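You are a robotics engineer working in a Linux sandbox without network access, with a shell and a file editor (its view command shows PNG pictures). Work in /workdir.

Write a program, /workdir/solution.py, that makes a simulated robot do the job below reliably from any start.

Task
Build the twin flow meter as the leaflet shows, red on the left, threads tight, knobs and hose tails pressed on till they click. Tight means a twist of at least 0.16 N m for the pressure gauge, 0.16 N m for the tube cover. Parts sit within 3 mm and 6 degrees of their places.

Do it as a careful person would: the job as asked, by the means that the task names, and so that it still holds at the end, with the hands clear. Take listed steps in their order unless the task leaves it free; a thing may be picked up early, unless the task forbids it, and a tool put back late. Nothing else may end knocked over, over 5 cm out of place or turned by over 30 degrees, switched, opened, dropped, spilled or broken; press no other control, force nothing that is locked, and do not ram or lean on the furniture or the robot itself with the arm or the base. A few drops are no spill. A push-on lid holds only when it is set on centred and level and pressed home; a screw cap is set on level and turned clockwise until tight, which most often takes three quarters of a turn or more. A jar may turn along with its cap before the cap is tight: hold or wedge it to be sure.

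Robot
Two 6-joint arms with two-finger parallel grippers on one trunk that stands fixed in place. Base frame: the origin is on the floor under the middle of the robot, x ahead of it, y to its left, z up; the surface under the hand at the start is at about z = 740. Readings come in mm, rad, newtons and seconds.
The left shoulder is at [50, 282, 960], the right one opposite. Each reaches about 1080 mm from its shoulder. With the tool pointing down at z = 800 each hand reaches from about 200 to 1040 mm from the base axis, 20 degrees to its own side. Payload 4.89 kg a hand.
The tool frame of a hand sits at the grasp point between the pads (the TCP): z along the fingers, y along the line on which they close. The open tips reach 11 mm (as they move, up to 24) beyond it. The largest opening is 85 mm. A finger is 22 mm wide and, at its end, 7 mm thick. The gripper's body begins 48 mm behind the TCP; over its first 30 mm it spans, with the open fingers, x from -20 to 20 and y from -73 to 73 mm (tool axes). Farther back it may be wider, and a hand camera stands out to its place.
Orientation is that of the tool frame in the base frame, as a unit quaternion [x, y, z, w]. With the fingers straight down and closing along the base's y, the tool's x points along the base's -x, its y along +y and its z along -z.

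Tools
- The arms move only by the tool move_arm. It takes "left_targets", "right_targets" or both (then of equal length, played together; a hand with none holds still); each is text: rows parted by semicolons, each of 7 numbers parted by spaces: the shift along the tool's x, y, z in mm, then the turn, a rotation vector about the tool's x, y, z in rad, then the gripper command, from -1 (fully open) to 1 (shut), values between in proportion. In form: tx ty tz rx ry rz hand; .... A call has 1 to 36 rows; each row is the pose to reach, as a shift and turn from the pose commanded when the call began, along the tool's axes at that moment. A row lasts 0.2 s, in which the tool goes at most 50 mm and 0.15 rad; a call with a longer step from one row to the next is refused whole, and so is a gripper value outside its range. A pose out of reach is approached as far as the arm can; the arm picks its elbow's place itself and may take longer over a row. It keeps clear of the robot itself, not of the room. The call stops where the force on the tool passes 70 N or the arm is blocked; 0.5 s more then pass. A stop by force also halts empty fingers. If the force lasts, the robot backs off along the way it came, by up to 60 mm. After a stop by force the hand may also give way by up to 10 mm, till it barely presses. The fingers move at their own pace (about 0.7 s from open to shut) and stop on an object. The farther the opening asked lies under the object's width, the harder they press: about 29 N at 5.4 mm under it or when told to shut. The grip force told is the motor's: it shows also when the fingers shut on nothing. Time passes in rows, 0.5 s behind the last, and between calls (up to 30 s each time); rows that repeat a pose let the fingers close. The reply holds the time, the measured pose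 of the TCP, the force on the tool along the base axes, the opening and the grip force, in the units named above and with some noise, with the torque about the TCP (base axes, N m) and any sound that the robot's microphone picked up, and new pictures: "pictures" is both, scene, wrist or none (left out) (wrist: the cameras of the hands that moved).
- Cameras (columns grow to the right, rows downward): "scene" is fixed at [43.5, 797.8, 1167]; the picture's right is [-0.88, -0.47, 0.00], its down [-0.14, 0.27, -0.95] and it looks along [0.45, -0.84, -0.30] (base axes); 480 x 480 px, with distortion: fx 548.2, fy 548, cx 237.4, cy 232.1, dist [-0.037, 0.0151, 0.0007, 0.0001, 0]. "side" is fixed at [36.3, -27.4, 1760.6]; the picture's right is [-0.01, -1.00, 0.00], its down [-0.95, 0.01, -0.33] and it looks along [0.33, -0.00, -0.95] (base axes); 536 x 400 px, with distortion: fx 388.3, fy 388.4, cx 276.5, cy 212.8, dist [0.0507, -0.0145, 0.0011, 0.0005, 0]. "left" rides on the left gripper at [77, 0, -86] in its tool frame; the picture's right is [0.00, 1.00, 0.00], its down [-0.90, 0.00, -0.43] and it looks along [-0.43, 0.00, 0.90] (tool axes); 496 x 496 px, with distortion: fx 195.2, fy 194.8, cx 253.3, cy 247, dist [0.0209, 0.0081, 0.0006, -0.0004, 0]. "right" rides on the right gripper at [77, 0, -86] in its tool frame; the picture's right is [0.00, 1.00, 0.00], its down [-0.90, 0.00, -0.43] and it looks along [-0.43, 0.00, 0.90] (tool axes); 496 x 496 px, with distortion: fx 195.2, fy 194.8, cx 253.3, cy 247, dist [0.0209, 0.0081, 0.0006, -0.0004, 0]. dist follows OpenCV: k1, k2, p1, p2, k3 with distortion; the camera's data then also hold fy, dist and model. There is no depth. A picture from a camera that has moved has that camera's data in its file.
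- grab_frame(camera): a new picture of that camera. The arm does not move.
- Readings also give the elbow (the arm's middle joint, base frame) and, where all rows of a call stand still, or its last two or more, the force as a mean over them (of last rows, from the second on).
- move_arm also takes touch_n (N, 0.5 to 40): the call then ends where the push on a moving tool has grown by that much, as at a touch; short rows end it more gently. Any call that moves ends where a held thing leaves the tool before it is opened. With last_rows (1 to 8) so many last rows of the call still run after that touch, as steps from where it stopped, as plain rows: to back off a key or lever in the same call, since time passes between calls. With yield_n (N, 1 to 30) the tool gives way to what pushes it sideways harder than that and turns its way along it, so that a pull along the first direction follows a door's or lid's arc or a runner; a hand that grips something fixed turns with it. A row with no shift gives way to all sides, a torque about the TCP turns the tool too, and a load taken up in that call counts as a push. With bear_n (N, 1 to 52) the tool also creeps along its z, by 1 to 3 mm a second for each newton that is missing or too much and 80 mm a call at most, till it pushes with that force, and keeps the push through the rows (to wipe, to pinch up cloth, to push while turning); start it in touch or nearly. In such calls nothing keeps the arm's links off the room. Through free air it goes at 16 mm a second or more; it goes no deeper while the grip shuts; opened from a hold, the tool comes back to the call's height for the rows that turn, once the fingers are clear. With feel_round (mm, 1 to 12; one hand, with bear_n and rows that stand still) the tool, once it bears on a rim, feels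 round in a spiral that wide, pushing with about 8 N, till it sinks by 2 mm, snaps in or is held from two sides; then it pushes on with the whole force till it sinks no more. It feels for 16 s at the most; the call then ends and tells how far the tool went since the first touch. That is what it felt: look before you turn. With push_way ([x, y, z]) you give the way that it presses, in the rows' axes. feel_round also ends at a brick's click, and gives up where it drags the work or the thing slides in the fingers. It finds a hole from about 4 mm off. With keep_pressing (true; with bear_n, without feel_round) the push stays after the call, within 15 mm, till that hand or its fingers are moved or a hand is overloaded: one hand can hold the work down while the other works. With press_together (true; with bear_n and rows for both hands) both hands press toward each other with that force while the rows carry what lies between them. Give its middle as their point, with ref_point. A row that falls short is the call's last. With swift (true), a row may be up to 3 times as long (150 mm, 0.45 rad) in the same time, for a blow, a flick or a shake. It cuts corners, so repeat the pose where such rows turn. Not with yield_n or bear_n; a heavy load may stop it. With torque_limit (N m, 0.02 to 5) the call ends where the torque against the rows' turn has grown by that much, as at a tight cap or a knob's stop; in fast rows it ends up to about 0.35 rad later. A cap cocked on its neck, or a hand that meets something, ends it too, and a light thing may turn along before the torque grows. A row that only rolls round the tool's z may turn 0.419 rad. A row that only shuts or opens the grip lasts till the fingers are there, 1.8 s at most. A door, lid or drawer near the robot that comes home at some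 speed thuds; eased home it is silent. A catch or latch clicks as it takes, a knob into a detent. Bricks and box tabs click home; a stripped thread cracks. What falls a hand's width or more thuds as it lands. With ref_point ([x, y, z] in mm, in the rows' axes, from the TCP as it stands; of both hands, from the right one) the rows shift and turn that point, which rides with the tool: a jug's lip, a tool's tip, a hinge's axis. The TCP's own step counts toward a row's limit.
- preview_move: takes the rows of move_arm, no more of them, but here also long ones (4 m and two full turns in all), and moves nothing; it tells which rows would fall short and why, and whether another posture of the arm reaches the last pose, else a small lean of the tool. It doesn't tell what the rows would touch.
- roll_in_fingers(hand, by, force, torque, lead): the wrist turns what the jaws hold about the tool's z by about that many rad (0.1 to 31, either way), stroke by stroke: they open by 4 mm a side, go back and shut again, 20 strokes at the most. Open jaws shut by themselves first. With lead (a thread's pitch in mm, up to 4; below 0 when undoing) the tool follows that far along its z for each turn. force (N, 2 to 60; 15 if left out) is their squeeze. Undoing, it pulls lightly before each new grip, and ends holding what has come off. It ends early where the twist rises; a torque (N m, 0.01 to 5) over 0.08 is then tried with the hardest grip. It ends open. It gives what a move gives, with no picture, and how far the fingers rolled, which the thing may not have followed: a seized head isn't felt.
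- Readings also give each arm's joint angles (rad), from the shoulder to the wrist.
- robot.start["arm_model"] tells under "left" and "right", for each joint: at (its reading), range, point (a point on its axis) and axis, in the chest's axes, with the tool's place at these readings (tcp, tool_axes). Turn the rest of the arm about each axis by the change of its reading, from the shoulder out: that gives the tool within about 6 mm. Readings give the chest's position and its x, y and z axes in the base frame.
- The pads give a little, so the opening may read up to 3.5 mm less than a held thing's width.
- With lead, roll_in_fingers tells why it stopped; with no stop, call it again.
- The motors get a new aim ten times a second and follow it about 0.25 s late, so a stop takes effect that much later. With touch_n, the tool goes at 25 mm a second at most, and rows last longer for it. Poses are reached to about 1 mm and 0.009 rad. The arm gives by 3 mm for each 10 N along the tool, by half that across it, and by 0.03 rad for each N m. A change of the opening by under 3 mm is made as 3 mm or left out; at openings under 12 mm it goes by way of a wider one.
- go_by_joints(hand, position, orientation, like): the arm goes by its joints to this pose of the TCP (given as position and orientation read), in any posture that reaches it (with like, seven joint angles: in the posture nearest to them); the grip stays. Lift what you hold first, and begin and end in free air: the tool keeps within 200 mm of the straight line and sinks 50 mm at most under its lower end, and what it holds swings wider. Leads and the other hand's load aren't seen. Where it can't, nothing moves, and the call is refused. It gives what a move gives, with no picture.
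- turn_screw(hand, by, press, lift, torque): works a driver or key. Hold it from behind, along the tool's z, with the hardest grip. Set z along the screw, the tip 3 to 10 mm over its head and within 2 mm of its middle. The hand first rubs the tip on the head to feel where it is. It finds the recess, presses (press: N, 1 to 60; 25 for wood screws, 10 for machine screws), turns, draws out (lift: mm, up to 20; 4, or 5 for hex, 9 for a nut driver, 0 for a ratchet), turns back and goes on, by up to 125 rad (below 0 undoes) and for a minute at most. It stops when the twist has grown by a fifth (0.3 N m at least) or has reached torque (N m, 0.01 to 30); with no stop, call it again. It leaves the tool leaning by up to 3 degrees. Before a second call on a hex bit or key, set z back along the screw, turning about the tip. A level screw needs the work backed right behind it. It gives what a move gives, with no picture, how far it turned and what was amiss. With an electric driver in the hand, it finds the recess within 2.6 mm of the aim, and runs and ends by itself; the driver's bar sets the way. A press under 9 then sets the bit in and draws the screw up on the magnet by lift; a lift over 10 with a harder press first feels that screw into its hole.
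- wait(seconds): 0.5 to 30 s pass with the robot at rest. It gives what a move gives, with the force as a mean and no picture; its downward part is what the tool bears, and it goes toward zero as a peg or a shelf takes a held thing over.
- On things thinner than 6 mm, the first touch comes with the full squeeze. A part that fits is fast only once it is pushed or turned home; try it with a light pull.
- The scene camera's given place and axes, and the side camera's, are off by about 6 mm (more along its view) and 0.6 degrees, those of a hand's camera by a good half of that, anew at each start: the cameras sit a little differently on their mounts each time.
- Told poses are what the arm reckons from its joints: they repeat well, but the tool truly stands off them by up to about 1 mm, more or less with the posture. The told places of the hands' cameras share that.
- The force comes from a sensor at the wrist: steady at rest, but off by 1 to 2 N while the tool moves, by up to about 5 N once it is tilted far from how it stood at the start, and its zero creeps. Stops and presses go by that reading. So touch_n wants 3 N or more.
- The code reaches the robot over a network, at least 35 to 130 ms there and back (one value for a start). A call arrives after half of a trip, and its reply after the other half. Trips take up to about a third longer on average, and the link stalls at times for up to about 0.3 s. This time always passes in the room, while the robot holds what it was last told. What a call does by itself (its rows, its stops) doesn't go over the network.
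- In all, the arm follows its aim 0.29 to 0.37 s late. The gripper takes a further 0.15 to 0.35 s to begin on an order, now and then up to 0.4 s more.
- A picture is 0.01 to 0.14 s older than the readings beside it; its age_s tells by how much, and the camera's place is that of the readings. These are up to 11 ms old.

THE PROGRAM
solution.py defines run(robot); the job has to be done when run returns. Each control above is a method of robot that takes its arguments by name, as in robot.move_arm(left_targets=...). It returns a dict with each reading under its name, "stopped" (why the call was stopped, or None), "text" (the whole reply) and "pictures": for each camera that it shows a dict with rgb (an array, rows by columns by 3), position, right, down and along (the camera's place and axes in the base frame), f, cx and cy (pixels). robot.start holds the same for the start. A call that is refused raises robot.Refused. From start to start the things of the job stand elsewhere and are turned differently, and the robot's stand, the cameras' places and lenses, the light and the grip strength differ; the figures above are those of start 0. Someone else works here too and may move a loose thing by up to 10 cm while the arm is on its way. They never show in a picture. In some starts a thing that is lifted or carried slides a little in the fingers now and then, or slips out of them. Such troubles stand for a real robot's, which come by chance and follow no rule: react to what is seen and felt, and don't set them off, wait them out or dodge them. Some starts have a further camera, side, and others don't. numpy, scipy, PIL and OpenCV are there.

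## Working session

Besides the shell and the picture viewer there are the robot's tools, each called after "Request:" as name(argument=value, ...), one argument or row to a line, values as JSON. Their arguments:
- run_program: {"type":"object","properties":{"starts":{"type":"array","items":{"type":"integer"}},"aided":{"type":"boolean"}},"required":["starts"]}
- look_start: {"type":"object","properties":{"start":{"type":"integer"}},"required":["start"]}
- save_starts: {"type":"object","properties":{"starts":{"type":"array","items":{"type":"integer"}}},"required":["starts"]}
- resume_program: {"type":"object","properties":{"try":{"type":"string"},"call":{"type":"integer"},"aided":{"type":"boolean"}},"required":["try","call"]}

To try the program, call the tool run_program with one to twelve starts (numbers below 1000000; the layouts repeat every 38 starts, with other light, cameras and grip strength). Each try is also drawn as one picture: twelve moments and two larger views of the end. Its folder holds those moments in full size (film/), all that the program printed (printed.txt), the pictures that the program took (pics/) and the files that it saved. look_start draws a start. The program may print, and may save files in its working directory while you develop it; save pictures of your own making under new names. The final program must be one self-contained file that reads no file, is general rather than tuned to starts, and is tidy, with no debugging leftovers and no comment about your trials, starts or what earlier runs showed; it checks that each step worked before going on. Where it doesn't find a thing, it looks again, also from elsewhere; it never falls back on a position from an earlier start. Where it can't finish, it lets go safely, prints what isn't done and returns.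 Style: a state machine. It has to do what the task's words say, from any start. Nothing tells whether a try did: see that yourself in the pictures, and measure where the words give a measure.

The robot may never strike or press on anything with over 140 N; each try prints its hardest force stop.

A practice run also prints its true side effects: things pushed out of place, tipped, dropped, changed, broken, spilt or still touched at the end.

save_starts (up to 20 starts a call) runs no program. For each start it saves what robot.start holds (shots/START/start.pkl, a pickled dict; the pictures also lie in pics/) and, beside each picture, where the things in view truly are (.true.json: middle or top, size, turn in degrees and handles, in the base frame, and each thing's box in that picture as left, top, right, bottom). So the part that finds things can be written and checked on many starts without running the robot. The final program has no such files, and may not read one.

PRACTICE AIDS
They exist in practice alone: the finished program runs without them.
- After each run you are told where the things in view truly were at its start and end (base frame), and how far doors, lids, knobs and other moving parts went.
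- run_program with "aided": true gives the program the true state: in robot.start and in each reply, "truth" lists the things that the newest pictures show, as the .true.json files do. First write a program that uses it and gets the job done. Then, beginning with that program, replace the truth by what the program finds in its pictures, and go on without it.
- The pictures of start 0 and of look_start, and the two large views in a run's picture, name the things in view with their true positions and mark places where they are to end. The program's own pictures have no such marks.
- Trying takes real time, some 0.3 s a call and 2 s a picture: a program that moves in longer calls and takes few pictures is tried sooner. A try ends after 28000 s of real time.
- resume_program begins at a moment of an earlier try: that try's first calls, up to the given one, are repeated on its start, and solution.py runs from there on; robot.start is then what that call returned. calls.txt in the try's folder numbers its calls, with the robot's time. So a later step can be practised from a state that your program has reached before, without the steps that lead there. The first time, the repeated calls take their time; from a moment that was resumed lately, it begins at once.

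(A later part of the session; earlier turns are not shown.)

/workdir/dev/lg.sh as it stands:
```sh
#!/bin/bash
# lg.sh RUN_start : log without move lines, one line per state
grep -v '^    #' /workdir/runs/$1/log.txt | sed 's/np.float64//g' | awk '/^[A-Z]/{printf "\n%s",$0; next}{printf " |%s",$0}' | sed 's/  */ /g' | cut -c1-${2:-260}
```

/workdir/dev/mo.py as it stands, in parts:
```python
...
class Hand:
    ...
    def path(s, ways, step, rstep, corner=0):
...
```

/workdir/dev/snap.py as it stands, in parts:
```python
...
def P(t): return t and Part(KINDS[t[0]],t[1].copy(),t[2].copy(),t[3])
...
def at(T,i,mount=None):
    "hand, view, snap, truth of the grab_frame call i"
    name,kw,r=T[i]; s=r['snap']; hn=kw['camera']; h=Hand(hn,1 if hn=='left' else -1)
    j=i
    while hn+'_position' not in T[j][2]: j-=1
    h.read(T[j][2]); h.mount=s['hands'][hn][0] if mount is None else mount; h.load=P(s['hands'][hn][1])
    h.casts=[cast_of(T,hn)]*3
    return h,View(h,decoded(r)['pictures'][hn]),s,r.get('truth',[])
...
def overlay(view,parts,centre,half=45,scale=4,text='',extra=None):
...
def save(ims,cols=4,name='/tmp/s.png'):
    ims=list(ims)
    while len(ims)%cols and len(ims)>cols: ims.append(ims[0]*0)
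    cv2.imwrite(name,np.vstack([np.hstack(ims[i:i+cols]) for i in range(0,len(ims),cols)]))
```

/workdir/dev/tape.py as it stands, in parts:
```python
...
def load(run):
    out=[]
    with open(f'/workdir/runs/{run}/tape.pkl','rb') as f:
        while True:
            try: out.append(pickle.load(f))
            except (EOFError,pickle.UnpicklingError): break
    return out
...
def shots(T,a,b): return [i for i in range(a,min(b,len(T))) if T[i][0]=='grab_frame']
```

Request:
run_program(
  starts=[2,5,12,16,20,22,29,33],
  aided=true,
)

```text
start 2: the program ran to its end; ended at 1194 s after 966 calls; force stops 0; side effects: fm cover weld on the floor; picture: runs/021_start2/film.png
truly, at the start (base frame, mm): sintered filter middle [373.0, 221.0, 759.0], turned 66.0 degrees; flow tube middle [448.0, 160.0, 792.0], turned -90.0 degrees; red float middle [224.0, -63.0, 749.0], turned -78.0 degrees; flow tube middle [448.0, -60.0, 792.0], turned -90.0 degrees; green float middle [232.0, 266.0, 749.0], turned 44.0 degrees; pressure gauge middle [437.0, 16.0, 771.0], turned 7.0 degrees; tube cover middle [440.0, 225.0, 801.0], turned -90.0 degrees; red valve knob middle [296.0, -116.0, 759.0], turned 118.0 degrees; hose tail middle [378.0, 268.0, 754.0], turned 151.0 degrees; tube cover middle [440.0, -125.0, 801.0], turned -90.0 degrees; green valve knob middle [311.0, 187.0, 759.0], turned -105.0 degrees; hose tail middle [358.0, -110.0, 758.0], turned -23.0 degrees; room light switch middle [686.0, 370.0, 1148.0], turned to 8.0 degrees (shut -8.0, open 8.0); flow meter leaflet middle [592.0, 50.0, 873.0], turned -90.0 degrees; wire liner middle [440.0, 380.0, 794.0], turned -90.0 degrees; light wall switch middle [686.0, 170.0, 1148.0], turned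 to 8.0 degrees (shut -8.0, open 8.0)
truly, at the end (base frame, mm): sintered filter middle [339.0, 51.0, 795.0], turned 57.0 degrees; flow tube middle [343.0, 116.0, 828.0], turned -93.0 degrees; red float middle [342.0, 116.0, 817.0], turned -74.0 degrees; flow tube middle [343.0, -16.0, 828.0], turned -76.0 degrees; green float middle [342.0, -15.0, 817.0], turned 18.0 degrees; pressure gauge middle [339.0, 50.0, 827.0], turned -161.0 degrees; tube cover middle [258.0, 158.0, 19.0], turned -118.0 degrees; red valve knob middle [291.0, 95.0, 803.0], turned 150.0 degrees; hose tail middle [291.0, -38.0, 811.0], turned 94.0 degrees; tube cover middle [343.0, 116.0, 838.0], turned -51.0 degrees; green valve knob middle [291.0, 5.0, 803.0], turned -120.0 degrees; hose tail middle [291.0, 138.0, 811.0], turned -104.0 degrees; retaining knob middle [323.0, -407.0, 836.0], turned -90.0 degrees; wire liner middle [440.0, 380.0, 794.0], turned -90.0 degrees; torch leaflet middle [592.0, 485.0, 873.0], turned -90.0 degrees; burnt drive roll middle [323.0, -407.0, 815.0], turned -90.0 degrees
truly, parts that move: room light switch turns from -8 (shut) to 8 (open) degrees: 8 at the start, 8 to 8 on the way, 8 at the end; light wall switch turns from -8 (shut) to 8 (open) degrees: 8 at the start, 8 to 8 on the way, 8 at the end
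seat: harness let go
seat: harness let go
seat: harness let go
inspect: the tube cover is not where it was
choose: found no tube cover that can be taken
inspect: the tube cover is not where it was
choose: found no tube cover that can be taken
inspect: the tube cover is not where it was
inspect: the tube cover is not where it was
pick: the fingers did not shut on the tube cover
pick: the fingers did not shut on the tube cover
pick: the fingers did not shut on the tube cover
choose: found no tube cover that can be taken
Not done: right tube cover

start 5: the program ran to its end; ended at 1071 s after 938 calls; force stops 0; side effects: none; picture: runs/021_start5/film.png
truly, at the start (base frame, mm): sintered filter middle [460.0, 169.0, 759.0], turned 69.0 degrees; flow tube middle [498.0, 110.0, 792.0], turned -90.0 degrees; red float middle [273.0, -218.0, 749.0], turned 38.0 degrees; flow tube middle [498.0, -110.0, 792.0], turned -90.0 degrees; green float middle [297.0, 142.0, 759.0], turned 89.0 degrees; pressure gauge middle [483.0, -29.0, 771.0], turned -24.0 degrees; tube cover middle [366.0, 147.0, 769.0], turned 161.0 degrees; red valve knob middle [262.0, -124.0, 753.0], turned -88.0 degrees; hose tail middle [435.0, 225.0, 757.0], turned -90.0 degrees; tube cover middle [490.0, -175.0, 801.0], turned -90.0 degrees; green valve knob middle [330.0, 254.0, 759.0], turned 151.0 degrees; hose tail middle [407.0, -152.0, 758.0], turned -52.0 degrees; room light switch middle [736.0, 320.0, 1148.0], turned to 8.0 degrees (shut -8.0, open 8.0); light wall switch middle [736.0, 120.0, 1148.0], turned to 8.0 degrees (shut -8.0, open 8.0); torch leaflet middle [642.0, 435.0, 873.0], turned -90.0 degrees; wire liner middle [490.0, 330.0, 794.0], turned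 -90.0 degrees
truly, at the end (base frame, mm): flow tube middle [393.0, -69.0, 829.0], turned -165.0 degrees; red float middle [394.0, 65.0, 817.0], turned 21.0 degrees; flow tube middle [394.0, 65.0, 828.0], turned -75.0 degrees; green float middle [393.0, -71.0, 874.0], turned -30.0 degrees; pressure gauge middle [390.0, -1.0, 827.0], turned -96.0 degrees; tube cover middle [394.0, -67.0, 838.0], turned -108.0 degrees; red valve knob middle [343.0, 45.0, 803.0], turned 97.0 degrees; hose tail middle [547.0, -27.0, 748.0], turned 94.0 degrees; tube cover middle [395.0, 65.0, 838.0], turned -53.0 degrees; green valve knob middle [342.0, -45.0, 803.0], turned 106.0 degrees; hose tail middle [343.0, 88.0, 811.0], turned -105.0 degrees; retaining knob middle [373.0, -457.0, 836.0], turned -90.0 degrees; retaining knob middle [373.0, -373.0, 836.0], turned -90.0 degrees; wire drive leaflet middle [642.0, -435.0, 873.0], turned -90.0 degrees; torch leaflet middle [642.0, 435.0, 873.0], turned -90.0 degrees; burnt drive roll middle [373.0, -457.0, 815.0], turned -90.0 degrees
truly, parts that move: room light switch turns from -8 (shut) to 8 (open) degrees: 8 at the start, 8 to 8 on the way, 8 at the end; light wall switch turns from -8 (shut) to 8 (open) degrees: 8 at the start, 8 to 8 on the way, 8 at the end
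hand_over: harness let go
choose: found no hose tail that can be taken
choose: found no hose tail that can be taken
pick: the fingers met something on the way in
set_down: harness let go
choose: found no hose tail that can be taken
choose: found no hose tail that can be taken
choose: found no hose tail that can be taken
seat: harness let go
seat: harness let go
choose: found no green float that can be taken
choose: found no green float that can be taken
choose: found no green float that can be taken
seat: the right tube cover did not go in
The flow meter is built.

start 12: the program ran to its end; ended at 821 s after 632 calls; force stops 0; side effects: none; picture: runs/021_start12/film.png
truly, at the start (base frame, mm): sintered filter middle [345.0, 130.0, 759.0], turned 85.0 degrees; flow tube middle [548.0, 210.0, 792.0], turned -90.0 degrees; red float middle [312.0, -115.0, 749.0], turned -115.0 degrees; flow tube middle [548.0, -10.0, 792.0], turned -90.0 degrees; green float middle [345.0, 173.0, 759.0], turned -10.0 degrees; pressure gauge middle [553.0, 43.0, 771.0], turned 180.0 degrees; tube cover middle [372.0, 252.0, 769.0], turned -20.0 degrees; red valve knob middle [394.0, -82.0, 759.0], turned -132.0 degrees; hose tail middle [511.0, 258.0, 758.0], turned -13.0 degrees; tube cover middle [540.0, -75.0, 801.0], turned -90.0 degrees; green valve knob middle [335.0, 319.0, 754.0], turned -116.0 degrees; hose tail middle [460.0, -96.0, 758.0], turned -35.0 degrees; wire drive leaflet middle [692.0, -335.0, 873.0], turned -90.0 degrees; wire liner middle [540.0, 430.0, 794.0], turned -90.0 degrees; push-on nozzle middle [530.0, 360.0, 780.0], turned -90.0 degrees; heavy contact tip middle [465.0, 410.0, 769.0], turned -90.0 degrees
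truly, at the end (base frame, mm): sintered filter middle [441.0, 100.0, 795.0], turned 74.0 degrees; flow tube middle [444.0, 165.0, 828.0], turned -90.0 degrees; red float middle [443.0, 166.0, 817.0], turned -27.0 degrees; flow tube middle [444.0, 33.0, 828.0], turned -82.0 degrees; green float middle [345.0, 173.0, 759.0], turned -10.0 degrees; pressure gauge middle [440.0, 100.0, 827.0], turned -170.0 degrees; tube cover middle [444.0, 166.0, 838.0], turned 128.0 degrees; red valve knob middle [392.0, 145.0, 803.0], turned -154.0 degrees; hose tail middle [392.0, 188.0, 811.0], turned 119.0 degrees; tube cover middle [540.0, -75.0, 801.0], turned -90.0 degrees; green valve knob middle [392.0, 55.0, 803.0], turned -125.0 degrees; hose tail middle [392.0, 12.0, 811.0], turned -105.0 degrees; wire liner middle [540.0, 430.0, 794.0], turned -90.0 degrees; retaining knob middle [423.0, -357.0, 836.0], turned -90.0 degrees; torch leaflet middle [692.0, 535.0, 873.0], turned -90.0 degrees; push-on nozzle middle [530.0, 360.0, 780.0], turned -90.0 degrees
inspect: the red knob is not where it was
seat: harness let go
seat: harness let go
choose: found no flow tube that can be taken
choose: found no flow tube that can be taken
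choose: found no flow tube that can be taken
seat: harness let go
The flow meter is built.

start 16: the program ran to its end; ended at 674 s after 492 calls; force stops 0; side effects: none; picture: runs/021_start16/film.png
truly, at the start (base frame, mm): sintered filter middle [441.0, -144.0, 759.0], turned 1.0 degrees; flow tube middle [448.0, 110.0, 792.0], turned -90.0 degrees; red float middle [214.0, -142.0, 749.0], turned -144.0 degrees; flow tube middle [448.0, -110.0, 792.0], turned -90.0 degrees; green float middle [337.0, 317.0, 759.0], turned 13.0 degrees; pressure gauge middle [445.0, 0.0, 775.0], turned -90.0 degrees; tube cover middle [440.0, 175.0, 801.0], turned -90.0 degrees; red valve knob middle [238.0, -80.0, 759.0], turned 150.0 degrees; hose tail middle [281.0, 158.0, 758.0], turned -105.0 degrees; tube cover middle [313.0, -160.0, 769.0], turned 34.0 degrees; green valve knob middle [236.0, 235.0, 759.0], turned -111.0 degrees; hose tail middle [425.0, -73.0, 758.0], turned 127.0 degrees; light wall switch middle [686.0, 120.0, 1148.0], turned to 8.0 degrees (shut -8.0, open 8.0); flow meter leaflet middle [592.0, 0.0, 873.0], turned -90.0 degrees; new drive roll middle [390.0, -261.0, 757.0], turned -56.0 degrees; wire drive leaflet middle [592.0, -435.0, 873.0], turned -90.0 degrees
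truly, at the end (base frame, mm): sintered filter middle [341.0, 1.0, 795.0], turned 8.0 degrees; flow tube middle [344.0, -66.0, 828.0], turned -133.0 degrees; red float middle [344.0, 66.0, 817.0], turned -142.0 degrees; flow tube middle [344.0, 66.0, 828.0], turned -75.0 degrees; green float middle [345.0, -66.0, 817.0], turned -41.0 degrees; pressure gauge middle [340.0, 0.0, 827.0], turned -81.0 degrees; tube cover middle [344.0, 66.0, 838.0], turned -97.0 degrees; red valve knob middle [292.0, 45.0, 803.0], turned 151.0 degrees; hose tail middle [292.0, 88.0, 811.0], turned 119.0 degrees; tube cover middle [344.0, -66.0, 838.0], turned -113.0 degrees; green valve knob middle [292.0, -45.0, 803.0], turned -125.0 degrees; hose tail middle [292.0, -88.0, 811.0], turned -110.0 degrees; retaining knob middle [323.0, -457.0, 836.0], turned -90.0 degrees; retaining knob middle [323.0, -373.0, 836.0], turned -90.0 degrees; wire drive leaflet middle [592.0, -435.0, 873.0], turned -90.0 degrees; torch leaflet middle [592.0, 435.0, 873.0], turned -90.0 degrees
truly, parts that move: light wall switch turns from -8 (shut) to 8 (open) degrees: 8 at the start, 8 to 8 on the way, 8 at the end
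seat: harness let go
The flow meter is built.

start 20: the program ran to its end; ended at 1035 s after 822 calls; force stops 0; side effects: none; picture: runs/021_start20/film.png
truly, at the start (base frame, mm): sintered filter middle [279.0, 80.0, 749.0], turned -13.0 degrees; flow tube middle [498.0, 160.0, 792.0], turned -90.0 degrees; red float middle [415.0, -85.0, 759.0], turned -81.0 degrees; flow tube middle [498.0, -60.0, 792.0], turned -90.0 degrees; green float middle [278.0, 252.0, 749.0], turned -123.0 degrees; pressure gauge middle [487.0, -5.0, 771.0], turned -179.0 degrees; tube cover middle [377.0, 268.0, 764.0], turned 98.0 degrees; red valve knob middle [340.0, -98.0, 759.0], turned -97.0 degrees; hose tail middle [496.0, 201.0, 758.0], turned 152.0 degrees; tube cover middle [490.0, -125.0, 801.0], turned -90.0 degrees; green valve knob middle [319.0, 199.0, 759.0], turned 7.0 degrees; hose tail middle [411.0, -168.0, 754.0], turned -14.0 degrees; room light switch middle [736.0, 370.0, 1148.0], turned to 8.0 degrees (shut -8.0, open 8.0); light wall switch middle [736.0, 170.0, 1148.0], turned to 8.0 degrees (shut -8.0, open 8.0); torch leaflet middle [642.0, 485.0, 873.0], turned -90.0 degrees; flow meter leaflet middle [642.0, 50.0, 873.0], turned -90.0 degrees
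truly, at the end (base frame, mm): flow tube middle [392.0, -16.0, 828.0], turned 150.0 degrees; red float middle [394.0, 116.0, 817.0], turned -43.0 degrees; flow tube middle [395.0, 116.0, 828.0], turned -77.0 degrees; green float middle [391.0, -17.0, 817.0], turned -171.0 degrees; pressure gauge middle [389.0, 50.0, 827.0], turned -27.0 degrees; tube cover middle [439.0, 93.0, 800.0], turned 88.0 degrees; red valve knob middle [342.0, 96.0, 803.0], turned -83.0 degrees; hose tail middle [340.0, -37.0, 811.0], turned 82.0 degrees; tube cover middle [394.0, 116.0, 842.0], turned -60.0 degrees; green valve knob middle [341.0, 6.0, 803.0], turned -24.0 degrees; hose tail middle [343.0, 139.0, 811.0], turned 59.0 degrees; retaining knob middle [373.0, -407.0, 836.0], turned -90.0 degrees; wire liner middle [490.0, 380.0, 794.0], turned -90.0 degrees; torch leaflet middle [642.0, 485.0, 873.0], turned -90.0 degrees; burnt drive roll middle [373.0, -407.0, 815.0], turned -90.0 degrees; wire drive leaflet middle [642.0, -385.0, 873.0], turned -90.0 degrees
truly, parts that move: room light switch turns from -8 (shut) to 8 (open) degrees: 8 at the start, 8 to 8 on the way, 8 at the end; light wall switch turns from -8 (shut) to 8 (open) degrees: 8 at the start, 8 to 8 on the way, 8 at the end
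inspect: the hose tail is not where it was
seat: harness let go
seat: harness let go
seat: harness let go
choose: found no red float that can be taken
choose: found no red float that can be taken
choose: found no red float that can be taken
seat: harness let go
inspect: the tube cover is not where it was
seat: the left tube cover did not go in
seat: the block's top was not felt
seat: the block's top was not felt
seat: the block's top was not felt
seat: the block's top was not felt
seat: the block's top was not felt
seat: the block's top was not felt
seat: the block's top was not felt
seat: the block's top was not felt
Not done: left tube cover, right tube cover

start 22: the program ran to its end; ended at 1512 s after 1163 calls; force stops 0; side effects: none; picture: runs/021_start22/film.png
truly, at the start (base frame, mm): sintered filter middle [453.0, -110.0, 759.0], turned -159.0 degrees; flow tube middle [448.0, 60.0, 792.0], turned -90.0 degrees; red float middle [245.0, -160.0, 759.0], turned 23.0 degrees; flow tube middle [448.0, -160.0, 792.0], turned -90.0 degrees; green float middle [224.0, 161.0, 749.0], turned -35.0 degrees; pressure gauge middle [333.0, 143.0, 771.0], turned 128.0 degrees; tube cover middle [440.0, 125.0, 801.0], turned -90.0 degrees; red valve knob middle [222.0, -279.0, 754.0], turned -1.0 degrees; hose tail middle [404.0, 20.0, 758.0], turned -94.0 degrees; tube cover middle [300.0, -241.0, 768.0], turned 121.0 degrees; green valve knob middle [254.0, 108.0, 759.0], turned 65.0 degrees; hose tail middle [352.0, -219.0, 758.0], turned -149.0 degrees; wire drive leaflet middle [592.0, -485.0, 873.0], turned -90.0 degrees; flow meter leaflet middle [592.0, -50.0, 873.0], turned -90.0 degrees; retaining knob middle [323.0, -423.0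, 836.0], turned -90.0 degrees; rusty drive roll middle [323.0, -423.0, 815.0], turned -90.0 degrees
truly, at the end (base frame, mm): sintered filter middle [342.0, -51.0, 795.0], turned -123.0 degrees; flow tube middle [346.0, 15.0, 828.0], turned -108.0 degrees; red float middle [346.0, 14.0, 817.0], turned -3.0 degrees; flow tube middle [344.0, -116.0, 828.0], turned -76.0 degrees; green float middle [343.0, -117.0, 817.0], turned -85.0 degrees; pressure gauge middle [341.0, -51.0, 831.0], turned 119.0 degrees; tube cover middle [344.0, -117.0, 838.0], turned -56.0 degrees; red valve knob middle [293.0, -5.0, 803.0], turned 45.0 degrees; hose tail middle [294.0, 38.0, 811.0], turned 122.0 degrees; tube cover middle [346.0, 15.0, 838.0], turned -66.0 degrees; green valve knob middle [292.0, -95.0, 803.0], turned 61.0 degrees; hose tail middle [292.0, -138.0, 811.0], turned -76.0 degrees; retaining knob middle [323.0, -423.0, 836.0], turned -90.0 degrees; retaining knob middle [323.0, -507.0, 836.0], turned -90.0 degrees; wire drive leaflet middle [592.0, -485.0, 873.0], turned -90.0 degrees; rusty drive roll middle [323.0, -423.0, 815.0], turned -90.0 degrees
inspect: the green knob is not where it was
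seat: harness let go
inspect: the hose tail is not where it was
seat: harness let go
choose: found no gauge that can be taken
inspect: the gauge is not where it was
choose: found no gauge that can be taken
choose: found no gauge that can be taken
inspect: the gauge is not where it was
choose: found no gauge that can be taken
inspect: the gauge is not where it was
choose: found no gauge that can be taken
choose: found no gauge that can be taken
choose: found no gauge that can be taken
seat: harness let go
choose: found no red float that can be taken
choose: found no red float that can be taken
choose: found no red float that can be taken
seat: harness let go
The flow meter is built.

start 29: the program ran to its end; ended at 810 s after 675 calls; force stops 0; side effects: none; picture: runs/021_start29/film.png
truly, at the start (base frame, mm): sintered filter middle [293.0, 174.0, 749.0], turned 69.0 degrees; flow tube middle [448.0, 60.0, 792.0], turned -90.0 degrees; red float middle [221.0, -29.0, 749.0], turned 69.0 degrees; flow tube middle [448.0, -160.0, 792.0], turned -90.0 degrees; green float middle [398.0, 168.0, 745.0], turned 3.0 degrees; pressure gauge middle [441.0, -75.0, 771.0], turned -134.0 degrees; tube cover middle [440.0, 125.0, 801.0], turned -90.0 degrees; red valve knob middle [352.0, -198.0, 759.0], turned 118.0 degrees; hose tail middle [333.0, 96.0, 758.0], turned -85.0 degrees; tube cover middle [234.0, -139.0, 768.0], turned 119.0 degrees; green valve knob middle [241.0, 170.0, 754.0], turned -54.0 degrees; hose tail middle [425.0, -190.0, 758.0], turned -28.0 degrees; light wall switch middle [686.0, 70.0, 1148.0], turned to 8.0 degrees (shut -8.0, open 8.0); wire liner middle [440.0, 280.0, 794.0], turned -90.0 degrees; flow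 meter leaflet middle [592.0, -50.0, 873.0], turned -90.0 degrees; push-on nozzle middle [430.0, 210.0, 780.0], turned -90.0 degrees
truly, at the end (base frame, mm): sintered filter middle [339.0, -49.0, 795.0], turned 60.0 degrees; flow tube middle [344.0, 16.0, 828.0], turned -90.0 degrees; red float middle [344.0, 17.0, 817.0], turned 102.0 degrees; flow tube middle [336.0, -140.0, 828.0], turned -93.0 degrees; green float middle [398.0, 168.0, 745.0], turned 3.0 degrees; pressure gauge middle [340.0, -50.0, 827.0], turned -112.0 degrees; tube cover middle [440.0, 125.0, 801.0], turned -90.0 degrees; red valve knob middle [292.0, -4.0, 803.0], turned 177.0 degrees; hose tail middle [292.0, 39.0, 811.0], turned 110.0 degrees; tube cover middle [344.0, 16.0, 838.0], turned 142.0 degrees; green valve knob middle [292.0, -94.0, 803.0], turned -62.0 degrees; hose tail middle [291.0, -137.0, 811.0], turned -134.0 degrees; retaining knob middle [323.0, -423.0, 836.0], turned -90.0 degrees; retaining knob middle [323.0, -507.0, 836.0], turned -90.0 degrees; wire drive leaflet middle [592.0, -485.0, 873.0], turned -90.0 degrees; rusty drive roll middle [323.0, -423.0, 815.0], turned -90.0 degrees
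truly, parts that move: light wall switch turns from -8 (shut) to 8 (open) degrees: 8 at the start, 8 to 8 on the way, 8 at the end
seat: harness let go
choose: found no flow tube that can be taken
choose: found no flow tube that can be taken
choose: found no flow tube that can be taken
seat: harness let go
choose: found no red float that can be taken
choose: found no red float that can be taken
choose: found no red float that can be taken
hand_over: harness let go
The flow meter is built.

start 33: the program ran to its end; ended at 815 s after 595 calls; force stops 0; side effects: none; picture: runs/021_start33/film.png
truly, at the start (base frame, mm): sintered filter middle [411.0, 89.0, 759.0], turned -64.0 degrees; flow tube middle [548.0, 60.0, 792.0], turned -90.0 degrees; red float middle [313.0, -123.0, 749.0], turned 107.0 degrees; flow tube middle [548.0, -160.0, 792.0], turned -90.0 degrees; green float middle [549.0, 99.0, 759.0], turned 177.0 degrees; pressure gauge middle [546.0, -21.0, 771.0], turned -55.0 degrees; tube cover middle [484.0, 175.0, 769.0], turned -65.0 degrees; red valve knob middle [410.0, -239.0, 759.0], turned 3.0 degrees; hose tail middle [480.0, 93.0, 775.0], turned -90.0 degrees; tube cover middle [514.0, -247.0, 769.0], turned -52.0 degrees; green valve knob middle [371.0, 92.0, 759.0], turned 90.0 degrees; hose tail middle [442.0, -191.0, 758.0], turned 168.0 degrees; room light switch middle [786.0, 270.0, 1148.0], turned to 8.0 degrees (shut -8.0, open 8.0); wire drive leaflet middle [692.0, -485.0, 873.0], turned -90.0 degrees; light wall switch middle [786.0, 70.0, 1148.0], turned to 8.0 degrees (shut -8.0, open 8.0); wire liner middle [540.0, 280.0, 794.0], turned -90.0 degrees
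truly, at the end (base frame, mm): sintered filter middle [439.0, -49.0, 795.0], turned -94.0 degrees; flow tube middle [443.0, 17.0, 828.0], turned -90.0 degrees; red float middle [442.0, 16.0, 817.0], turned 117.0 degrees; flow tube middle [443.0, -116.0, 828.0], turned -75.0 degrees; green float middle [442.0, -116.0, 817.0], turned 162.0 degrees; pressure gauge middle [439.0, -50.0, 827.0], turned -60.0 degrees; tube cover middle [443.0, 16.0, 838.0], turned 97.0 degrees; red valve knob middle [391.0, -5.0, 803.0], turned -126.0 degrees; hose tail middle [391.0, 38.0, 811.0], turned -119.0 degrees; tube cover middle [444.0, -116.0, 838.0], turned -138.0 degrees; green valve knob middle [392.0, -95.0, 803.0], turned 75.0 degrees; hose tail middle [392.0, -138.0, 811.0], turned -119.0 degrees; retaining knob middle [423.0, -423.0, 836.0], turned -90.0 degrees; retaining knob middle [423.0, -507.0, 836.0], turned -90.0 degrees; rusty drive roll middle [423.0, -423.0, 815.0], turned -90.0 degrees; wire drive leaflet middle [692.0, -485.0, 873.0], turned -90.0 degrees
truly, parts that move: room light switch turns from -8 (shut) to 8 (open) degrees: 8 at the start, 8 to 8 on the way, 8 at the end; light wall switch turns from -8 (shut) to 8 (open) degrees: 8 at the start, 8 to 8 on the way, 8 at the end
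seat: harness let go
seat: harness let go
The flow meter is built.
```

```bash
cd /workdir; for s in 2 5 12 20 22 29 33 16; do echo "== $s"; grep -h "DROP\|SKIP\|HARNESS\|TROUBLE" runs/021_start$s/log.txt | cut -c1-110 | uniq -c | tr -s ' ' | tr '\n' ';'; echo; done; cat dev/snap.py dev/surveys.py
```

```text
== 2
 1 HARNESS steps [0, 5, 6, 11]; 1 DROP gauge [-22.0, 0.0, 146.0] lean 0; 1 TROUBLE harness let go; 1 DROP flow tube [87.0, 110.0, 168.0] lean 0; 1 TROUBLE harness let go; 1 DROP tube cover [-28.0, 11.0, 211.0] lean 0; 1 TROUBLE harness let go; 1 TROUBLE the tube cover is not where it was; 1 TROUBLE found no tube cover that can be taken; 1 TROUBLE the tube cover is not where it was; 1 TROUBLE found no tube cover that can be taken; 2 TROUBLE the tube cover is not where it was; 3 TROUBLE the fingers did not shut on the tube cover; 1 TROUBLE found no tube cover that can be taken;
== 5
 1 HARNESS steps [2, 3, 5, 9]; 1 DROP hose tail [22.0, 60.0, 163.0] lean 63; 1 TROUBLE harness let go; 2 TROUBLE found no hose tail that can be taken; 1 TROUBLE the fingers met something on the way in; 1 DROP hose tail [117.0, -1.0, 138.0] lean 101; 1 TROUBLE harness let go; 3 TROUBLE found no hose tail that can be taken; 1 SKIP right hose tail; 1 DROP gauge [-48.0, -167.0, 146.0] lean 0; 1 TROUBLE harness let go; 1 DROP green float [-16.0, -67.0, 140.0] lean 0; 1 TROUBLE harness let go; 3 TROUBLE found no green float that can be taken; 1 SKIP right green float; 1 TROUBLE the right tube cover did not go in;
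== 12
 1 HARNESS steps [0, 7, 8, 10]; 1 TROUBLE the red knob is not where it was; 1 DROP red knob [-4.0, -136.0, 134.0] lean 0; 1 TROUBLE harness let go; 1 DROP flow tube [-17.0, -66.0, 100.0] lean 0; 1 TROUBLE harness let go; 3 TROUBLE found no flow tube that can be taken; 1 SKIP right flow tube; 1 DROP red float [-36.0, 26.0, 150.0] lean 0; 1 TROUBLE harness let go;
== 20
 1 HARNESS steps [5, 7, 8, 10]; 1 TROUBLE the hose tail is not where it was; 1 DROP gauge [-20.0, -0.0, 146.0] lean 0; 1 TROUBLE harness let go; 1 DROP flow tube [-24.0, 67.0, 184.0] lean 0; 1 TROUBLE harness let go; 1 DROP red float [-16.0, 65.0, 140.0] lean 0; 1 TROUBLE harness let go; 3 TROUBLE found no red float that can be taken; 1 SKIP left red float; 1 DROP tube cover [-16.0, 66.0, 184.0] lean 0; 1 TROUBLE harness let go; 1 TROUBLE the tube cover is not where it was; 1 TROUBLE the left tube cover did not go in; 8 TROUBLE the block's top was not felt;
== 22
 1 HARNESS steps [2, 5, 8, 10]; 1 TROUBLE the green knob is not where it was; 1 DROP hose tail [-35.0, 76.0, 153.0] lean 11; 1 TROUBLE harness let go; 1 TROUBLE the hose tail is not where it was; 1 DROP gauge [-19.0, 0.0, 97.0] lean 0; 1 TROUBLE harness let go; 1 TROUBLE found no gauge that can be taken; 1 TROUBLE the gauge is not where it was; 2 TROUBLE found no gauge that can be taken; 1 TROUBLE the gauge is not where it was; 1 TROUBLE found no gauge that can be taken; 1 TROUBLE the gauge is not where it was; 3 TROUBLE found no gauge that can be taken; 1 SKIP gauge; 1 DROP red float [-15.0, 66.0, 140.0] lean 0; 1 TROUBLE harness let go; 3 TROUBLE found no red float that can be taken; 1 SKIP left red float; 1 DROP tube cover [33.0, 122.0, 193.0] lean 0; 1 TROUBLE harness let go;
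== 29
 1 HARNESS steps [0, 6, 10, 11]; 1 DROP flow tube [-23.0, -49.0, 168.0] lean 0; 1 TROUBLE harness let go; 3 TROUBLE found no flow tube that can be taken; 1 SKIP right flow tube; 1 DROP red float [-16.0, 66.0, 140.0] lean 0; 1 TROUBLE harness let go; 3 TROUBLE found no red float that can be taken; 1 SKIP left red float; 1 DROP tube cover [-14.0, 1.0, 182.0] lean 78; 1 TROUBLE harness let go;
== 33
 1 HARNESS steps [0, 1, 2, 4]; 1 DROP red knob [-50.0, -190.0, 134.0] lean 0; 1 TROUBLE harness let go; 1 DROP hose tail [-39.0, 107.0, 148.0] lean 0; 1 TROUBLE harness let go;
== 16
 1 HARNESS steps [0, 3, 7, 9]; 1 DROP flow tube [47.0, 39.0, 184.0] lean 0; 1 TROUBLE harness let go;
"""Rebuild views / parts from a tape's snapshots with the present program."""
import sys; sys.path.insert(0,'/workdir/dev')
from tape import *
import main as M
from main import *
KINDS={k.name:k for k in (RED_KNOB,GREEN_KNOB,RED_FLOAT,GREEN_FLOAT,FILTER,TAIL,GAUGE,TUBE,COVER)}
TN={'pressure gauge':GAUGE,'tube cover':COVER,'red valve knob':RED_KNOB,'green valve knob':GREEN_KNOB,'flow tube':TUBE,'hose tail':TAIL,'sintered filter':FILTER,'red float':RED_FLOAT,'green float':GREEN_FLOAT}
def P(t): return t and Part(KINDS[t[0]],t[1].copy(),t[2].copy(),t[3])
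def r1(v,n=1): return np.round(np.asarray(v,float),n).tolist()
_C={}
def cast_of(T,hn):
    key=(T[0][2]['left_position'][0],T[0][2]['right_position'][0],len(T),hn)
    if key not in _C:
        h=Hand(hn,1 if hn=='left' else -1)
        for i in [i for i in range(len(T)) if T[i][0]=='grab_frame' and T[i][1]['camera']==hn][:14]:
            j=i
            while hn+'_position' not in T[j][2]: j-=1
            h.read(T[j][2]); View(h,decoded(T[i][2])['pictures'][hn])
        _C[key]=np.median(h.casts,0)
    return _C[key]
def at(T,i,mount=None):
    "hand, view, snap, truth of the grab_frame call i"
    name,kw,r=T[i]; s=r['snap']; hn=kw['camera']; h=Hand(hn,1 if hn=='left' else -1)
    j=i
    while hn+'_position' not in T[j][2]: j-=1
    h.read(T[j][2]); h.mount=s['hands'][hn][0] if mount is None else mount; h.load=P(s['hands'][hn][1])
    h.casts=[cast_of(T,hn)]*3
    return h,View(h,decoded(r)['pictures'][hn]),s,r.get('truth',[])
def bench_of(s):
    b=Bench(block_pose(s['block']),Pose(*s['mat'])); b.loose=[P(p) for p in s['loose']]; b.mounted=[st.part(st.home) for st in STEPS[:s['step']]]; return b
def true_of(p,truth):
    L=[t for t in truth if TN.get(t['name']) is p.kind]
    return min(L,key=lambda t:norm(p.middle-t['centre'])) if L else None
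def overlay(view,parts,centre,half=45,scale=4,text='',extra=None):
    c=view.project(np.array(centre,float)); x0,y0=np.round(c-half).astype(int)
    im=cv2.warpAffine(np.clip(view.image,0,255).astype(np.uint8),np.float32([[scale,0,-x0*scale+(scale-1)/2],[0,scale,-y0*scale+(scale-1)/2]]),(2*half*scale,)*2,flags=cv2.INTER_CUBIC)[:,:,::-1].copy()
    def dot(px,col):
        for u,v in px: cv2.circle(im,(int((u-x0)*scale+(scale-1)/2),int((v-y0)*scale+(scale-1)/2)),1,col,-1)
    for p,col in zip(parts,((255,0,255),(0,255,255),(255,255,0))):
        o=part_outline(p,view); dot(view.project(o.points[o.weights>0.05]),col)
    if extra is not None: dot(view.project(extra),(0,0,255))
    cv2.putText(im,text,(3,14),0,.45,(255,255,255),1); return im
def save(ims,cols=4,name='/tmp/s.png'):
    ims=list(ims)
    while len(ims)%cols and len(ims)>cols: ims.append(ims[0]*0)
    cv2.imwrite(name,np.vstack([np.hstack(ims[i:i+cols]) for i in range(0,len(ims),cols)]))
"""first survey of a taped run -> views, bench, all true things"""
import sys,os,glob; sys.path.insert(0,'/workdir/dev')
from snap import *
def survey(run):
    T=load(run); S=shots(T,0,99999); k=next(i for i in S if T[i][2]['snap']['block'] is not None and T[i][2]['snap']['state']!='CALIBRATE')
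    s=T[k][2]['snap']; hands={}; V=[]; things={}
    for i in S:
        if i>=k: break
        hn=T[i][1]['camera']; h,v,_,tr=at(T,i,s['hands'][hn][0]); v.hand=hands.setdefault(hn,h); V.append(v)
        for t in tr: things[t['name'],tuple(t['centre'])]=t
    return V,bench_of(s),list(things.values())
def picture(b,things,text):
    im=cv2.applyColorMap(np.uint8(np.clip(b.clutter*2.4,0,255)),cv2.COLORMAP_INFERNO); im=cv2.resize(im,None,fx=2,fy=2,interpolation=cv2.INTER_NEAREST)
    im=np.pad(im,((24,4),(0,0),(0,0)))
    for t in things:
        if 'leaflet' in t['name'] or 'switch' in t['name'] or 'block' in t['name']: continue
        c=(b.mat.to_local(np.array(t['centre']))-b.mat.to_local(b.cells[0,0]))/1.5+1; own=t['name'] in TN
        cv2.circle(im,(int(c[1]),int(c[0])+24),int(max(t['size'][:2])/3),(255,120,0) if own else (0,255,0),1)
        if not own: cv2.putText(im,'%d'%(t['foot_top_z'][1]-750),(int(c[1])-8,int(c[0])+24-int(max(t['size'][:2])/3)-2),0,.33,(255,255,255),1)
    cv2.putText(im,text,(300,12),0,.45,(255,255,255),1); return im
if __name__=='__main__':
    ims=[]
    for run in sys.argv[1:]:
        V,b,things=survey(run); b.map_clutter(V); ims.append(picture(b,things,run))
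    save(ims,2)
```

```bash
cd /workdir; bash dev/lg.sh 021_start5 420 | sed -n '/HAND_OVER left hose/,/SKIP/p' | grep -v "^RECOVER\|^FIND_BLOCK\|^SURVEY" | cut -c1-420 | head -40; echo; bash dev/lg.sh 021_start29 420 | grep -A12 "DROP flow" | cut -c1-400
```

```text
HAND_OVER left hose tail #136 t159 pic39 left | DROP hose tail [22.0, 60.0, 163.0] lean 63 | TROUBLE harness let go
MAP left hose tail #178 t188 pic65 left | block [371.0, -0.8, 785.7, 0.0] found [('gauge', [119.0, -44.0, -18.0], 46, 0.77), ('tube cover', [-5.0, 147.0, -17.0], 90, 0.53), ('tube cover', [120.0, -175.0, 16.0], 0, 0.43), ('flow tube', [128.0, -110.0, 7.0], 0, 0.7), ('flow tube', [128.0, 110.0, 7.0], 0, 0.68), ('hose tail', [37.0, -153.0, -27.0], 90, 0.71), ('hose tail', [174.0, -20.0, -37.0], 90, 0.71), ('filter', [8
CHOOSE left hose tail #178 t188 pic65 left | chose right PASS_ON c53 tilt0 w17+6 [37.0, -153.0, -27.0]
INSPECT left hose tail #180 t207 pic65 right | seen q0.74 err[0.9, -1.5, 0.4] lean 90/90 PASS_ON c54 tilt0 w17+6
PICK left hose tail #189 t212 pic68 right
HAND_OVER left hose tail #193 t218 pic68 right
SEAT left hose tail #200 t231 pic68 left | block [370.0, -0.7, 0.8] q0.79 | load err[-0.1, -0.3, 0.7] lean 0/0
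PRESS left hose tail #206 t239 pic69 left
RELEASE left hose tail #207 t242 pic69 left
CHECK left hose tail #209 t245 pic69 left | block [369.9, -0.8, 0.6] q0.85 | seated True err[-0.6, -1.0, -0.3] lean 0/0
CHOOSE right hose tail #211 t246 pic70 left | TROUBLE found no hose tail that can be taken
MAP right hose tail #240 t268 pic88 left | block [370.9, -1.1, 785.7, 0.1] found [('gauge', [118.0, -45.0, -17.0], 45, 0.77), ('tube cover', [-5.0, 147.0, -16.0], 90, 0.58), ('tube cover', [120.0, -175.0, 16.0], 0, 0.43), ('flow tube', [128.0, -110.0, 7.0], 0, 0.71), ('flow tube', [128.0, 110.0, 7.0], 0, 0.67), ('hose tail', [172.0, -20.0, -31.0], 99, 0.78), ('filter', [90.0, 169.0, -27.0], 0, 0.69), ('red float', [-
CHOOSE right hose tail #240 t268 pic88 left | chose left MOVE c140 tilt28 w10+6 [172.0, -20.0, -31.0]
INSPECT right hose tail #242 t287 pic88 left | seen q0.65 err[0.5, -1.1, -0.6] lean 90/90 None
CHOOSE right hose tail #250 t292 pic91 left | chose left SEAT c19 tilt15 w50+10 [118.0, -45.0, -17.0]
INSPECT right hose tail #251 t292 pic91 left | seen q0.75 err[-0.1, -0.8, -0.2] lean 45/44 SEAT c19 tilt15 w50+10
PICK right hose tail #260 t301 pic94 left
SET_DOWN right hose tail #264 t308 pic94 left
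CHOOSE right hose tail #269 t317 pic94 left | chose left MOVE c156 tilt45 w46+10 [174.0, -20.0, -37.0]
INSPECT right hose tail #270 t317 pic94 left | seen q0.58 err[1.8, -1.2, -0.6] lean 90/90 None
CHOOSE right hose tail #278 t324 pic97 left | TROUBLE found no hose tail that can be taken
MAP right hose tail #308 t346 pic115 left | block [370.8, -0.9, 785.7, 0.2] found [('gauge', [-9.0, -166.0, -15.0], 0, 0.75), ('tube cover', [-5.0, 147.0, -16.0], 90, 0.59), ('tube cover', [120.0, -175.0, 16.0], 0, 0.4), ('flow tube', [128.0, -110.0, 7.0], 0, 0.7), ('flow tube', [127.0, 110.0, 7.0], 0, 0.68), ('hose tail', [177.0, -20.0, -37.0], 90, 0.66), ('filter', [89.0, 169.0, -27.0], 0, 0.63), ('red float', [-97
CHOOSE right hose tail #308 t346 pic115 left | chose left MOVE c422 tilt45 w46+10 [177.0, -20.0, -37.0]
INSPECT right hose tail #310 t362 pic115 left | seen q0.53 err[2.3, -0.7, -0.6] lean 90/90 MOVE c421 tilt45 w46+10
PICK right hose tail #319 t369 pic118 left | TROUBLE the fingers met something on the way in
CHOOSE right hose tail #324 t379 pic118 left | chose right MOVE c422 tilt45 w46+10 [175.0, -20.0, -37.0]
INSPECT right hose tail #326 t383 pic118 right | seen q0.79 err[1.9, -1.1, -0.6] lean 90/90 MOVE c268 tilt45 w46+10
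PICK right hose tail #335 t389 pic121 right
SET_DOWN right hose tail #339 t396 pic121 right | DROP hose tail [117.0, -1.0, 138.0] lean 101 | TROUBLE harness let go
MAP right hose tail #382 t423 pic147 right | block [370.9, -1.4, 785.7, 0.0] found [('gauge', [-9.0, -166.0, -15.0], 0, 0.74), ('tube cover', [-5.0, 147.0, -17.0], 90, 0.55), ('tube cover', [120.0, -175.0, 16.0], 0, 0.43), ('flow tube', [128.0, 110.0, 7.0], 0, 0.66), ('flow tube', [128.0, -110.0, 7.0], 0, 0.67), ('hose tail', [178.0, -26.0, -37.0], 90, 0.7), ('filter', [89.0, 170.0, -27.0], 0, 0.68), ('red float', [-
CHOOSE right hose tail #382 t423 pic147 right | TROUBLE found no hose tail that can be taken
MAP right hose tail #411 t456 pic165 right | block [370.5, -1.1, 785.7, 0.1] found [('gauge', [-9.0, -167.0, -15.0], 0, 0.73), ('tube cover', [-5.0, 147.0, -16.0], 90, 0.58), ('tube cover', [120.0, -175.0, 16.0], 0, 0.39), ('flow tube', [128.0, -110.0, 7.0], 0, 0.68), ('flow tube', [128.0, 110.0, 7.0], 0, 0.68), ('hose tail', [179.0, -27.0, -37.0], 90, 0.56), ('filter', [90.0, 170.0, -27.0], 0, 0.66), ('red float', [
CHOOSE right hose tail #411 t456 pic165 right | TROUBLE found no hose tail that can be taken
MAP right hose tail #440 t490 pic183 right | block [371.1, -1.4, 785.7, 0.2] found [('gauge', [-9.0, -166.0, -15.0], 0, 0.77), ('tube cover', [-5.0, 147.0, -17.0], 90, 0.59), ('tube cover', [120.0, -175.0, 16.0], 0, 0.4), ('flow tube', [127.0, 110.0, 7.0], 0, 0.69), ('flow tube', [128.0, -110.0, 7.0], 0, 0.7), ('hose tail', [178.0, -27.0, -37.0], 90, 0.7), ('filter', [89.0, 169.0, -27.0], 0, 0.64), ('red float', [-96
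CHOOSE right hose tail #440 t490 pic183 right | TROUBLE found no hose tail that can be taken | SKIP right hose tail

SEAT left flow tube #262 t352 pic58 right | DROP flow tube [-23.0, -49.0, 168.0] lean 0 | TROUBLE harness let go
RECOVER left flow tube #264 t355 pic58 right
FIND_BLOCK left flow tube #266 t358 pic58 right
SURVEY left flow tube #269 t360 pic60 right
MAP left flow tube #302 t381 pic82 right | block [320.9, -47.8, 785.4, -0.8] found [('tube cover', [-87.0, -89.0, -18.0], 82, 0.6), ('tube cover', [119.0, 174.0, 16.0], 0, 0.36), ('flow tube', [127.0, 109.0, 7.0], 0, 0.66), ('flow tube', [84.0, 219.0, -37.0], 90, 0.46), ('red float', [-100.0, 20.0, -37.0], 0, 0.93)]
CHOOSE left flow tube #302 t381 pic82 right | chose right SEAT c4 tilt0 w18+10 [127.0, 109.0, 7.0]
INSPECT left flow tube #304 t414 pic82 right | seen q0.75 err[1.1, 1.9, -0.1] lean 0/0 SEAT c3 tilt0 w18+10
PICK left flow tube #313 t421 pic85 right
SEAT left flow tube #317 t427 pic85 right | block [320.5, -47.7, -0.6] q0.89 | load err[1.1, 1.7, -0.2] lean 0/0
RELEASE left flow tube #322 t434 pic86 right
CHECK left flow tube #324 t438 pic86 right | block [320.4, -47.9, -0.7] q0.86 | seated True err[0.9, 2.0, -0.1] lean 0/0
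CHOOSE right flow tube #326 t439 pic87 right | TROUBLE found no flow tube that can be taken
RECOVER right flow tube #326 t439 pic87 right
```

```bash
cd /workdir; grep -n -A62 "DROP tube cover" runs/021_start20/log.txt | grep -v "#.* [lr][0-9]* \[.* w85" | cut -c1-190 | head -10; grep -n -B14 -A16 "did not go in" runs/021_start20/log.txt | cut -c1-190; cat dev/t_check.py
```

```text
646:  DROP tube cover [-16.0, 66.0, 184.0] lean 0
647-    #666 792.9 r14 [392.9, 116.5, 980.7] w49.5 F[-1.0, 1.0, -1.0] Tz0.01  heard: thud
648-  TROUBLE harness let go
649-RECOVER left tube cover #666 t793 pic239 right
650-    #668 796.0 r4 [392.8, 116.3, 1020.9] w49.5 F[-1.0, 0.0, -1.0] Tz-0.01 
651-FIND_BLOCK left tube cover #668 t796 pic239 right
654-SURVEY left tube cover #671 t798 pic241 right
671-MAP left tube cover #695 t813 pic257 right
672-  block [368.4, 50.9, 785.8, -1.4] found [('tube cover', [7.0, 217.0, -22.0], 93, 0.65), ('tube cover', [-119.0, -9.0, 7.0], 33, 0.25)]
673-CHOOSE left tube cover #695 t813 pic257 right
731-    #763 935.8 l4 [428.3, 49.4, 1001.1] w47.7 F[-2.0, 0.0, 3.0] Tz0.18 
732-SEAT left tube cover #763 t936 pic283 right
733-    #764 938.0 l7 [497.9, 599.9, 999.8] w47.7 F[0.0, -1.0, 1.0] Tz-0.01 
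734-    #766 940.6 r9 [339.3, 51.3, 899.7] w35.7 F[-0.0, 1.0, -1.0] Tz0.00 
735-    #767 942.5 r9 [339.6, 51.4, 886.6] w35.7 F[0.0, 0.0, 0.0] Tz0.02 {'touch_n': 4.0} stopped in row 7 (right hand): touch
736-    #769 945.2 r9 [393.5, 117.4, 987.1] w35.1 F[-1.0, -1.0, 7.0] Tz0.02 
737-  block [368.1, 51.0, -1.4] q0.86
738-  load err[10.5, 6.2, -3.2] lean 0/26
739-    #771 946.3 r1 [394.9, 118.3, 986.2] w35.1 F[1.0, 0.0, 15.0] Tz0.02 
740-    #772 947.6 r16 [395.6, 118.9, 984.4] w35.1 F[-0.0, 1.0, -1.0] Tz0.01 {'touch_n': 4.0} stopped in row 4 (right hand): touch
741-  block [367.8, 51.0, -1.4] q0.86
742-  load err[11.9, 7.0, -4.9] lean 0/31
743-    #774 948.8 r2 [393.4, 118.0, 918.2] w35.1 F[3.0, 2.0, 25.0] Tz0.00 
744-    #775 949.9 r13 [393.9, 117.6, 916.7] w35.1 F[0.0, 2.0, 1.0] Tz0.01 {'touch_n': 4.0} stopped in row 2 (right hand): touch
745:  TROUBLE the left tube cover did not go in
746-RECOVER left tube cover #775 t950 pic285 right
747-    #777 953.6 r7 [392.5, 116.7, 991.2] w34.8 F[-0.0, 1.0, -2.0] Tz0.00 
748-SEAT left tube cover #777 t954 pic285 right
749-    #779 955.9 r7 [338.3, 51.5, 902.1] w34.8 F[-1.0, 2.0, -1.0] Tz0.02 
750-    #780 958.6 r10 [338.3, 51.7, 874.2] w34.8 F[-0.0, 0.0, -1.0] Tz0.01 {'touch_n': 4.0}
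751-  TROUBLE the block's top was not felt
752-RECOVER left tube cover #780 t959 pic285 right
753-    #782 963.0 r10 [338.2, 51.7, 991.4] w34.8 F[-1.0, 2.0, -2.0] Tz-0.01 
754-SEAT left tube cover #782 t963 pic285 right
755-    #784 965.0 r6 [339.6, 51.7, 902.2] w34.8 F[-0.0, 0.0, -0.0] Tz0.02 
756-    #785 967.8 r10 [338.5, 51.0, 874.0] w34.8 F[-1.0, 1.0, -0.0] Tz0.01 {'touch_n': 4.0}
757-  TROUBLE the block's top was not felt
758-RECOVER left tube cover #785 t968 pic285 right
759-    #787 972.1 r10 [338.5, 51.6, 991.5] w34.8 F[0.0, 1.0, -2.0] Tz-0.01 
760-SEAT left tube cover #787 t972 pic285 right
761-    #789 974.1 r6 [338.9, 51.3, 901.7] w34.8 F[-1.0, 1.0, -1.0] Tz0.01 
import sys,collections; sys.path.insert(0,'/workdir/dev')
from snap import *
R=collections.defaultdict(list)
for run in sys.argv[1:]:
    T=load(run)
    for i in shots(T,0,9999):
        s=T[i][2]['snap']
        if s['state']!='CHECK': continue
        h,v,s,tr=at(T,i); blk=block_pose(fit_edges([v],block_outline,s['block'],(3,3,.01,2),(5,3,2,1.5)).state)
        for k,st in enumerate(STEPS):
            if st.fastening is Fastening.DROP: continue
            p=st.part(st.home).carried_to(blk)
            if not v.shows(p.at(np.array([0,p.kind.length]))).all() or norm((h.pose.place-p.foot)[:2])>70: continue
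            t=true_of(p,tr); there=bool(t and norm(p.middle-t['centre'])<8)
            if there and k<s['step'] and st.kind is TUBE: continue
            hs=np.arange(st.home-3,st.entered+4,.5); feet=blk.to_base([(st.x,st.y,z) for z in hs])
            q=likeness(st.kind,feet,np.resize(UP,feet.shape),[v],1.2)[1]
            R[st.kind.name.split()[-1],there].append((round(float(q.max()),2),float(hs[q.argmax()]-st.home)))
for k in sorted(R): a=np.array(R[k]); print(k,len(a),'q',r1(np.percentile(a[:,0],[0,10,50,90,100]),2),'dz',r1(np.percentile(a[:,1],[0,10,50,90,100])))
```

```bash
cd /workdir; export OMP_NUM_THREADS=1; grep -A6 "^PICK right hose tail #319\|^PICK right hose tail #335" runs/021_start5/log.txt | cut -c1-180; python3 - <<'E'
import sys; sys.path.insert(0,'dev')
from snap import *
T=load('021_start5'); ims=[]
for i in shots(T,270,279)+shots(T,326,336):
    h,v,s,tr=at(T,i); p=P(s['part']); ims.append(overlay(v,[],p.middle,45,4,str(i)))
    print(i,[t for t in tr if 'leaflet' in t['name'] and 'flow' in t['name']][:1] if i<274 else '')
save(ims,3)
E
```

```text
PICK right hose tail #319 t369 pic118 left
    #320 370.4 l1 [508.4, -19.3, 790.4] w56.3 F[2.0, 0.0, 1.0] Tz-0.09 
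    #321 372.5 l8 [528.2, -18.9, 772.0] w56.3 F[2.0, 0.0, 1.0] Tz-0.10 {'touch_n': 4.0} stopped in row 8 (left hand): touch
  TROUBLE the fingers met something on the way in
RECOVER right hose tail #321 t372 pic118 left
    #323 376.3 l4 [499.4, -19.2, 800.0] w56.3 F[2.0, 0.0, 0.0] Tz-0.08 
    #324 378.8 l9 [498.9, -19.2, 896.4] w56.3 F[2.0, 0.0, 0.0] Tz-0.09 
--
PICK right hose tail #335 t389 pic121 right
    #336 390.2 r1 [510.9, -21.3, 792.5] w56.3 F[2.0, -1.0, -1.0] Tz0.09 
    #337 392.6 r8 [538.2, -22.0, 764.6] w56.3 F[1.0, -2.0, -0.0] Tz0.15 {'touch_n': 4.0}
    #338 394.5 r1 [538.0, -21.9, 765.4] w46.1 F[2.0, -2.0, 2.0] Tz0.17 
    #339 395.7 r3 [537.8, -21.8, 795.2] w46.1 F[2.0, -1.0, -2.0] Tz0.09 
SET_DOWN right hose tail #339 t396 pic121 right
  DROP hose tail [117.0, -1.0, 138.0] lean 101
273 [{'name': 'flow meter leaflet', 'centre': [648.0, -4.0, 873.0], 'size': [420.0, 193.0, 265.0], 'yaw': -90.0, 'tilt': 0, 'foot_top_z': [740.0, 1005.0]}]
276 
278 
329 
332 
334 
```

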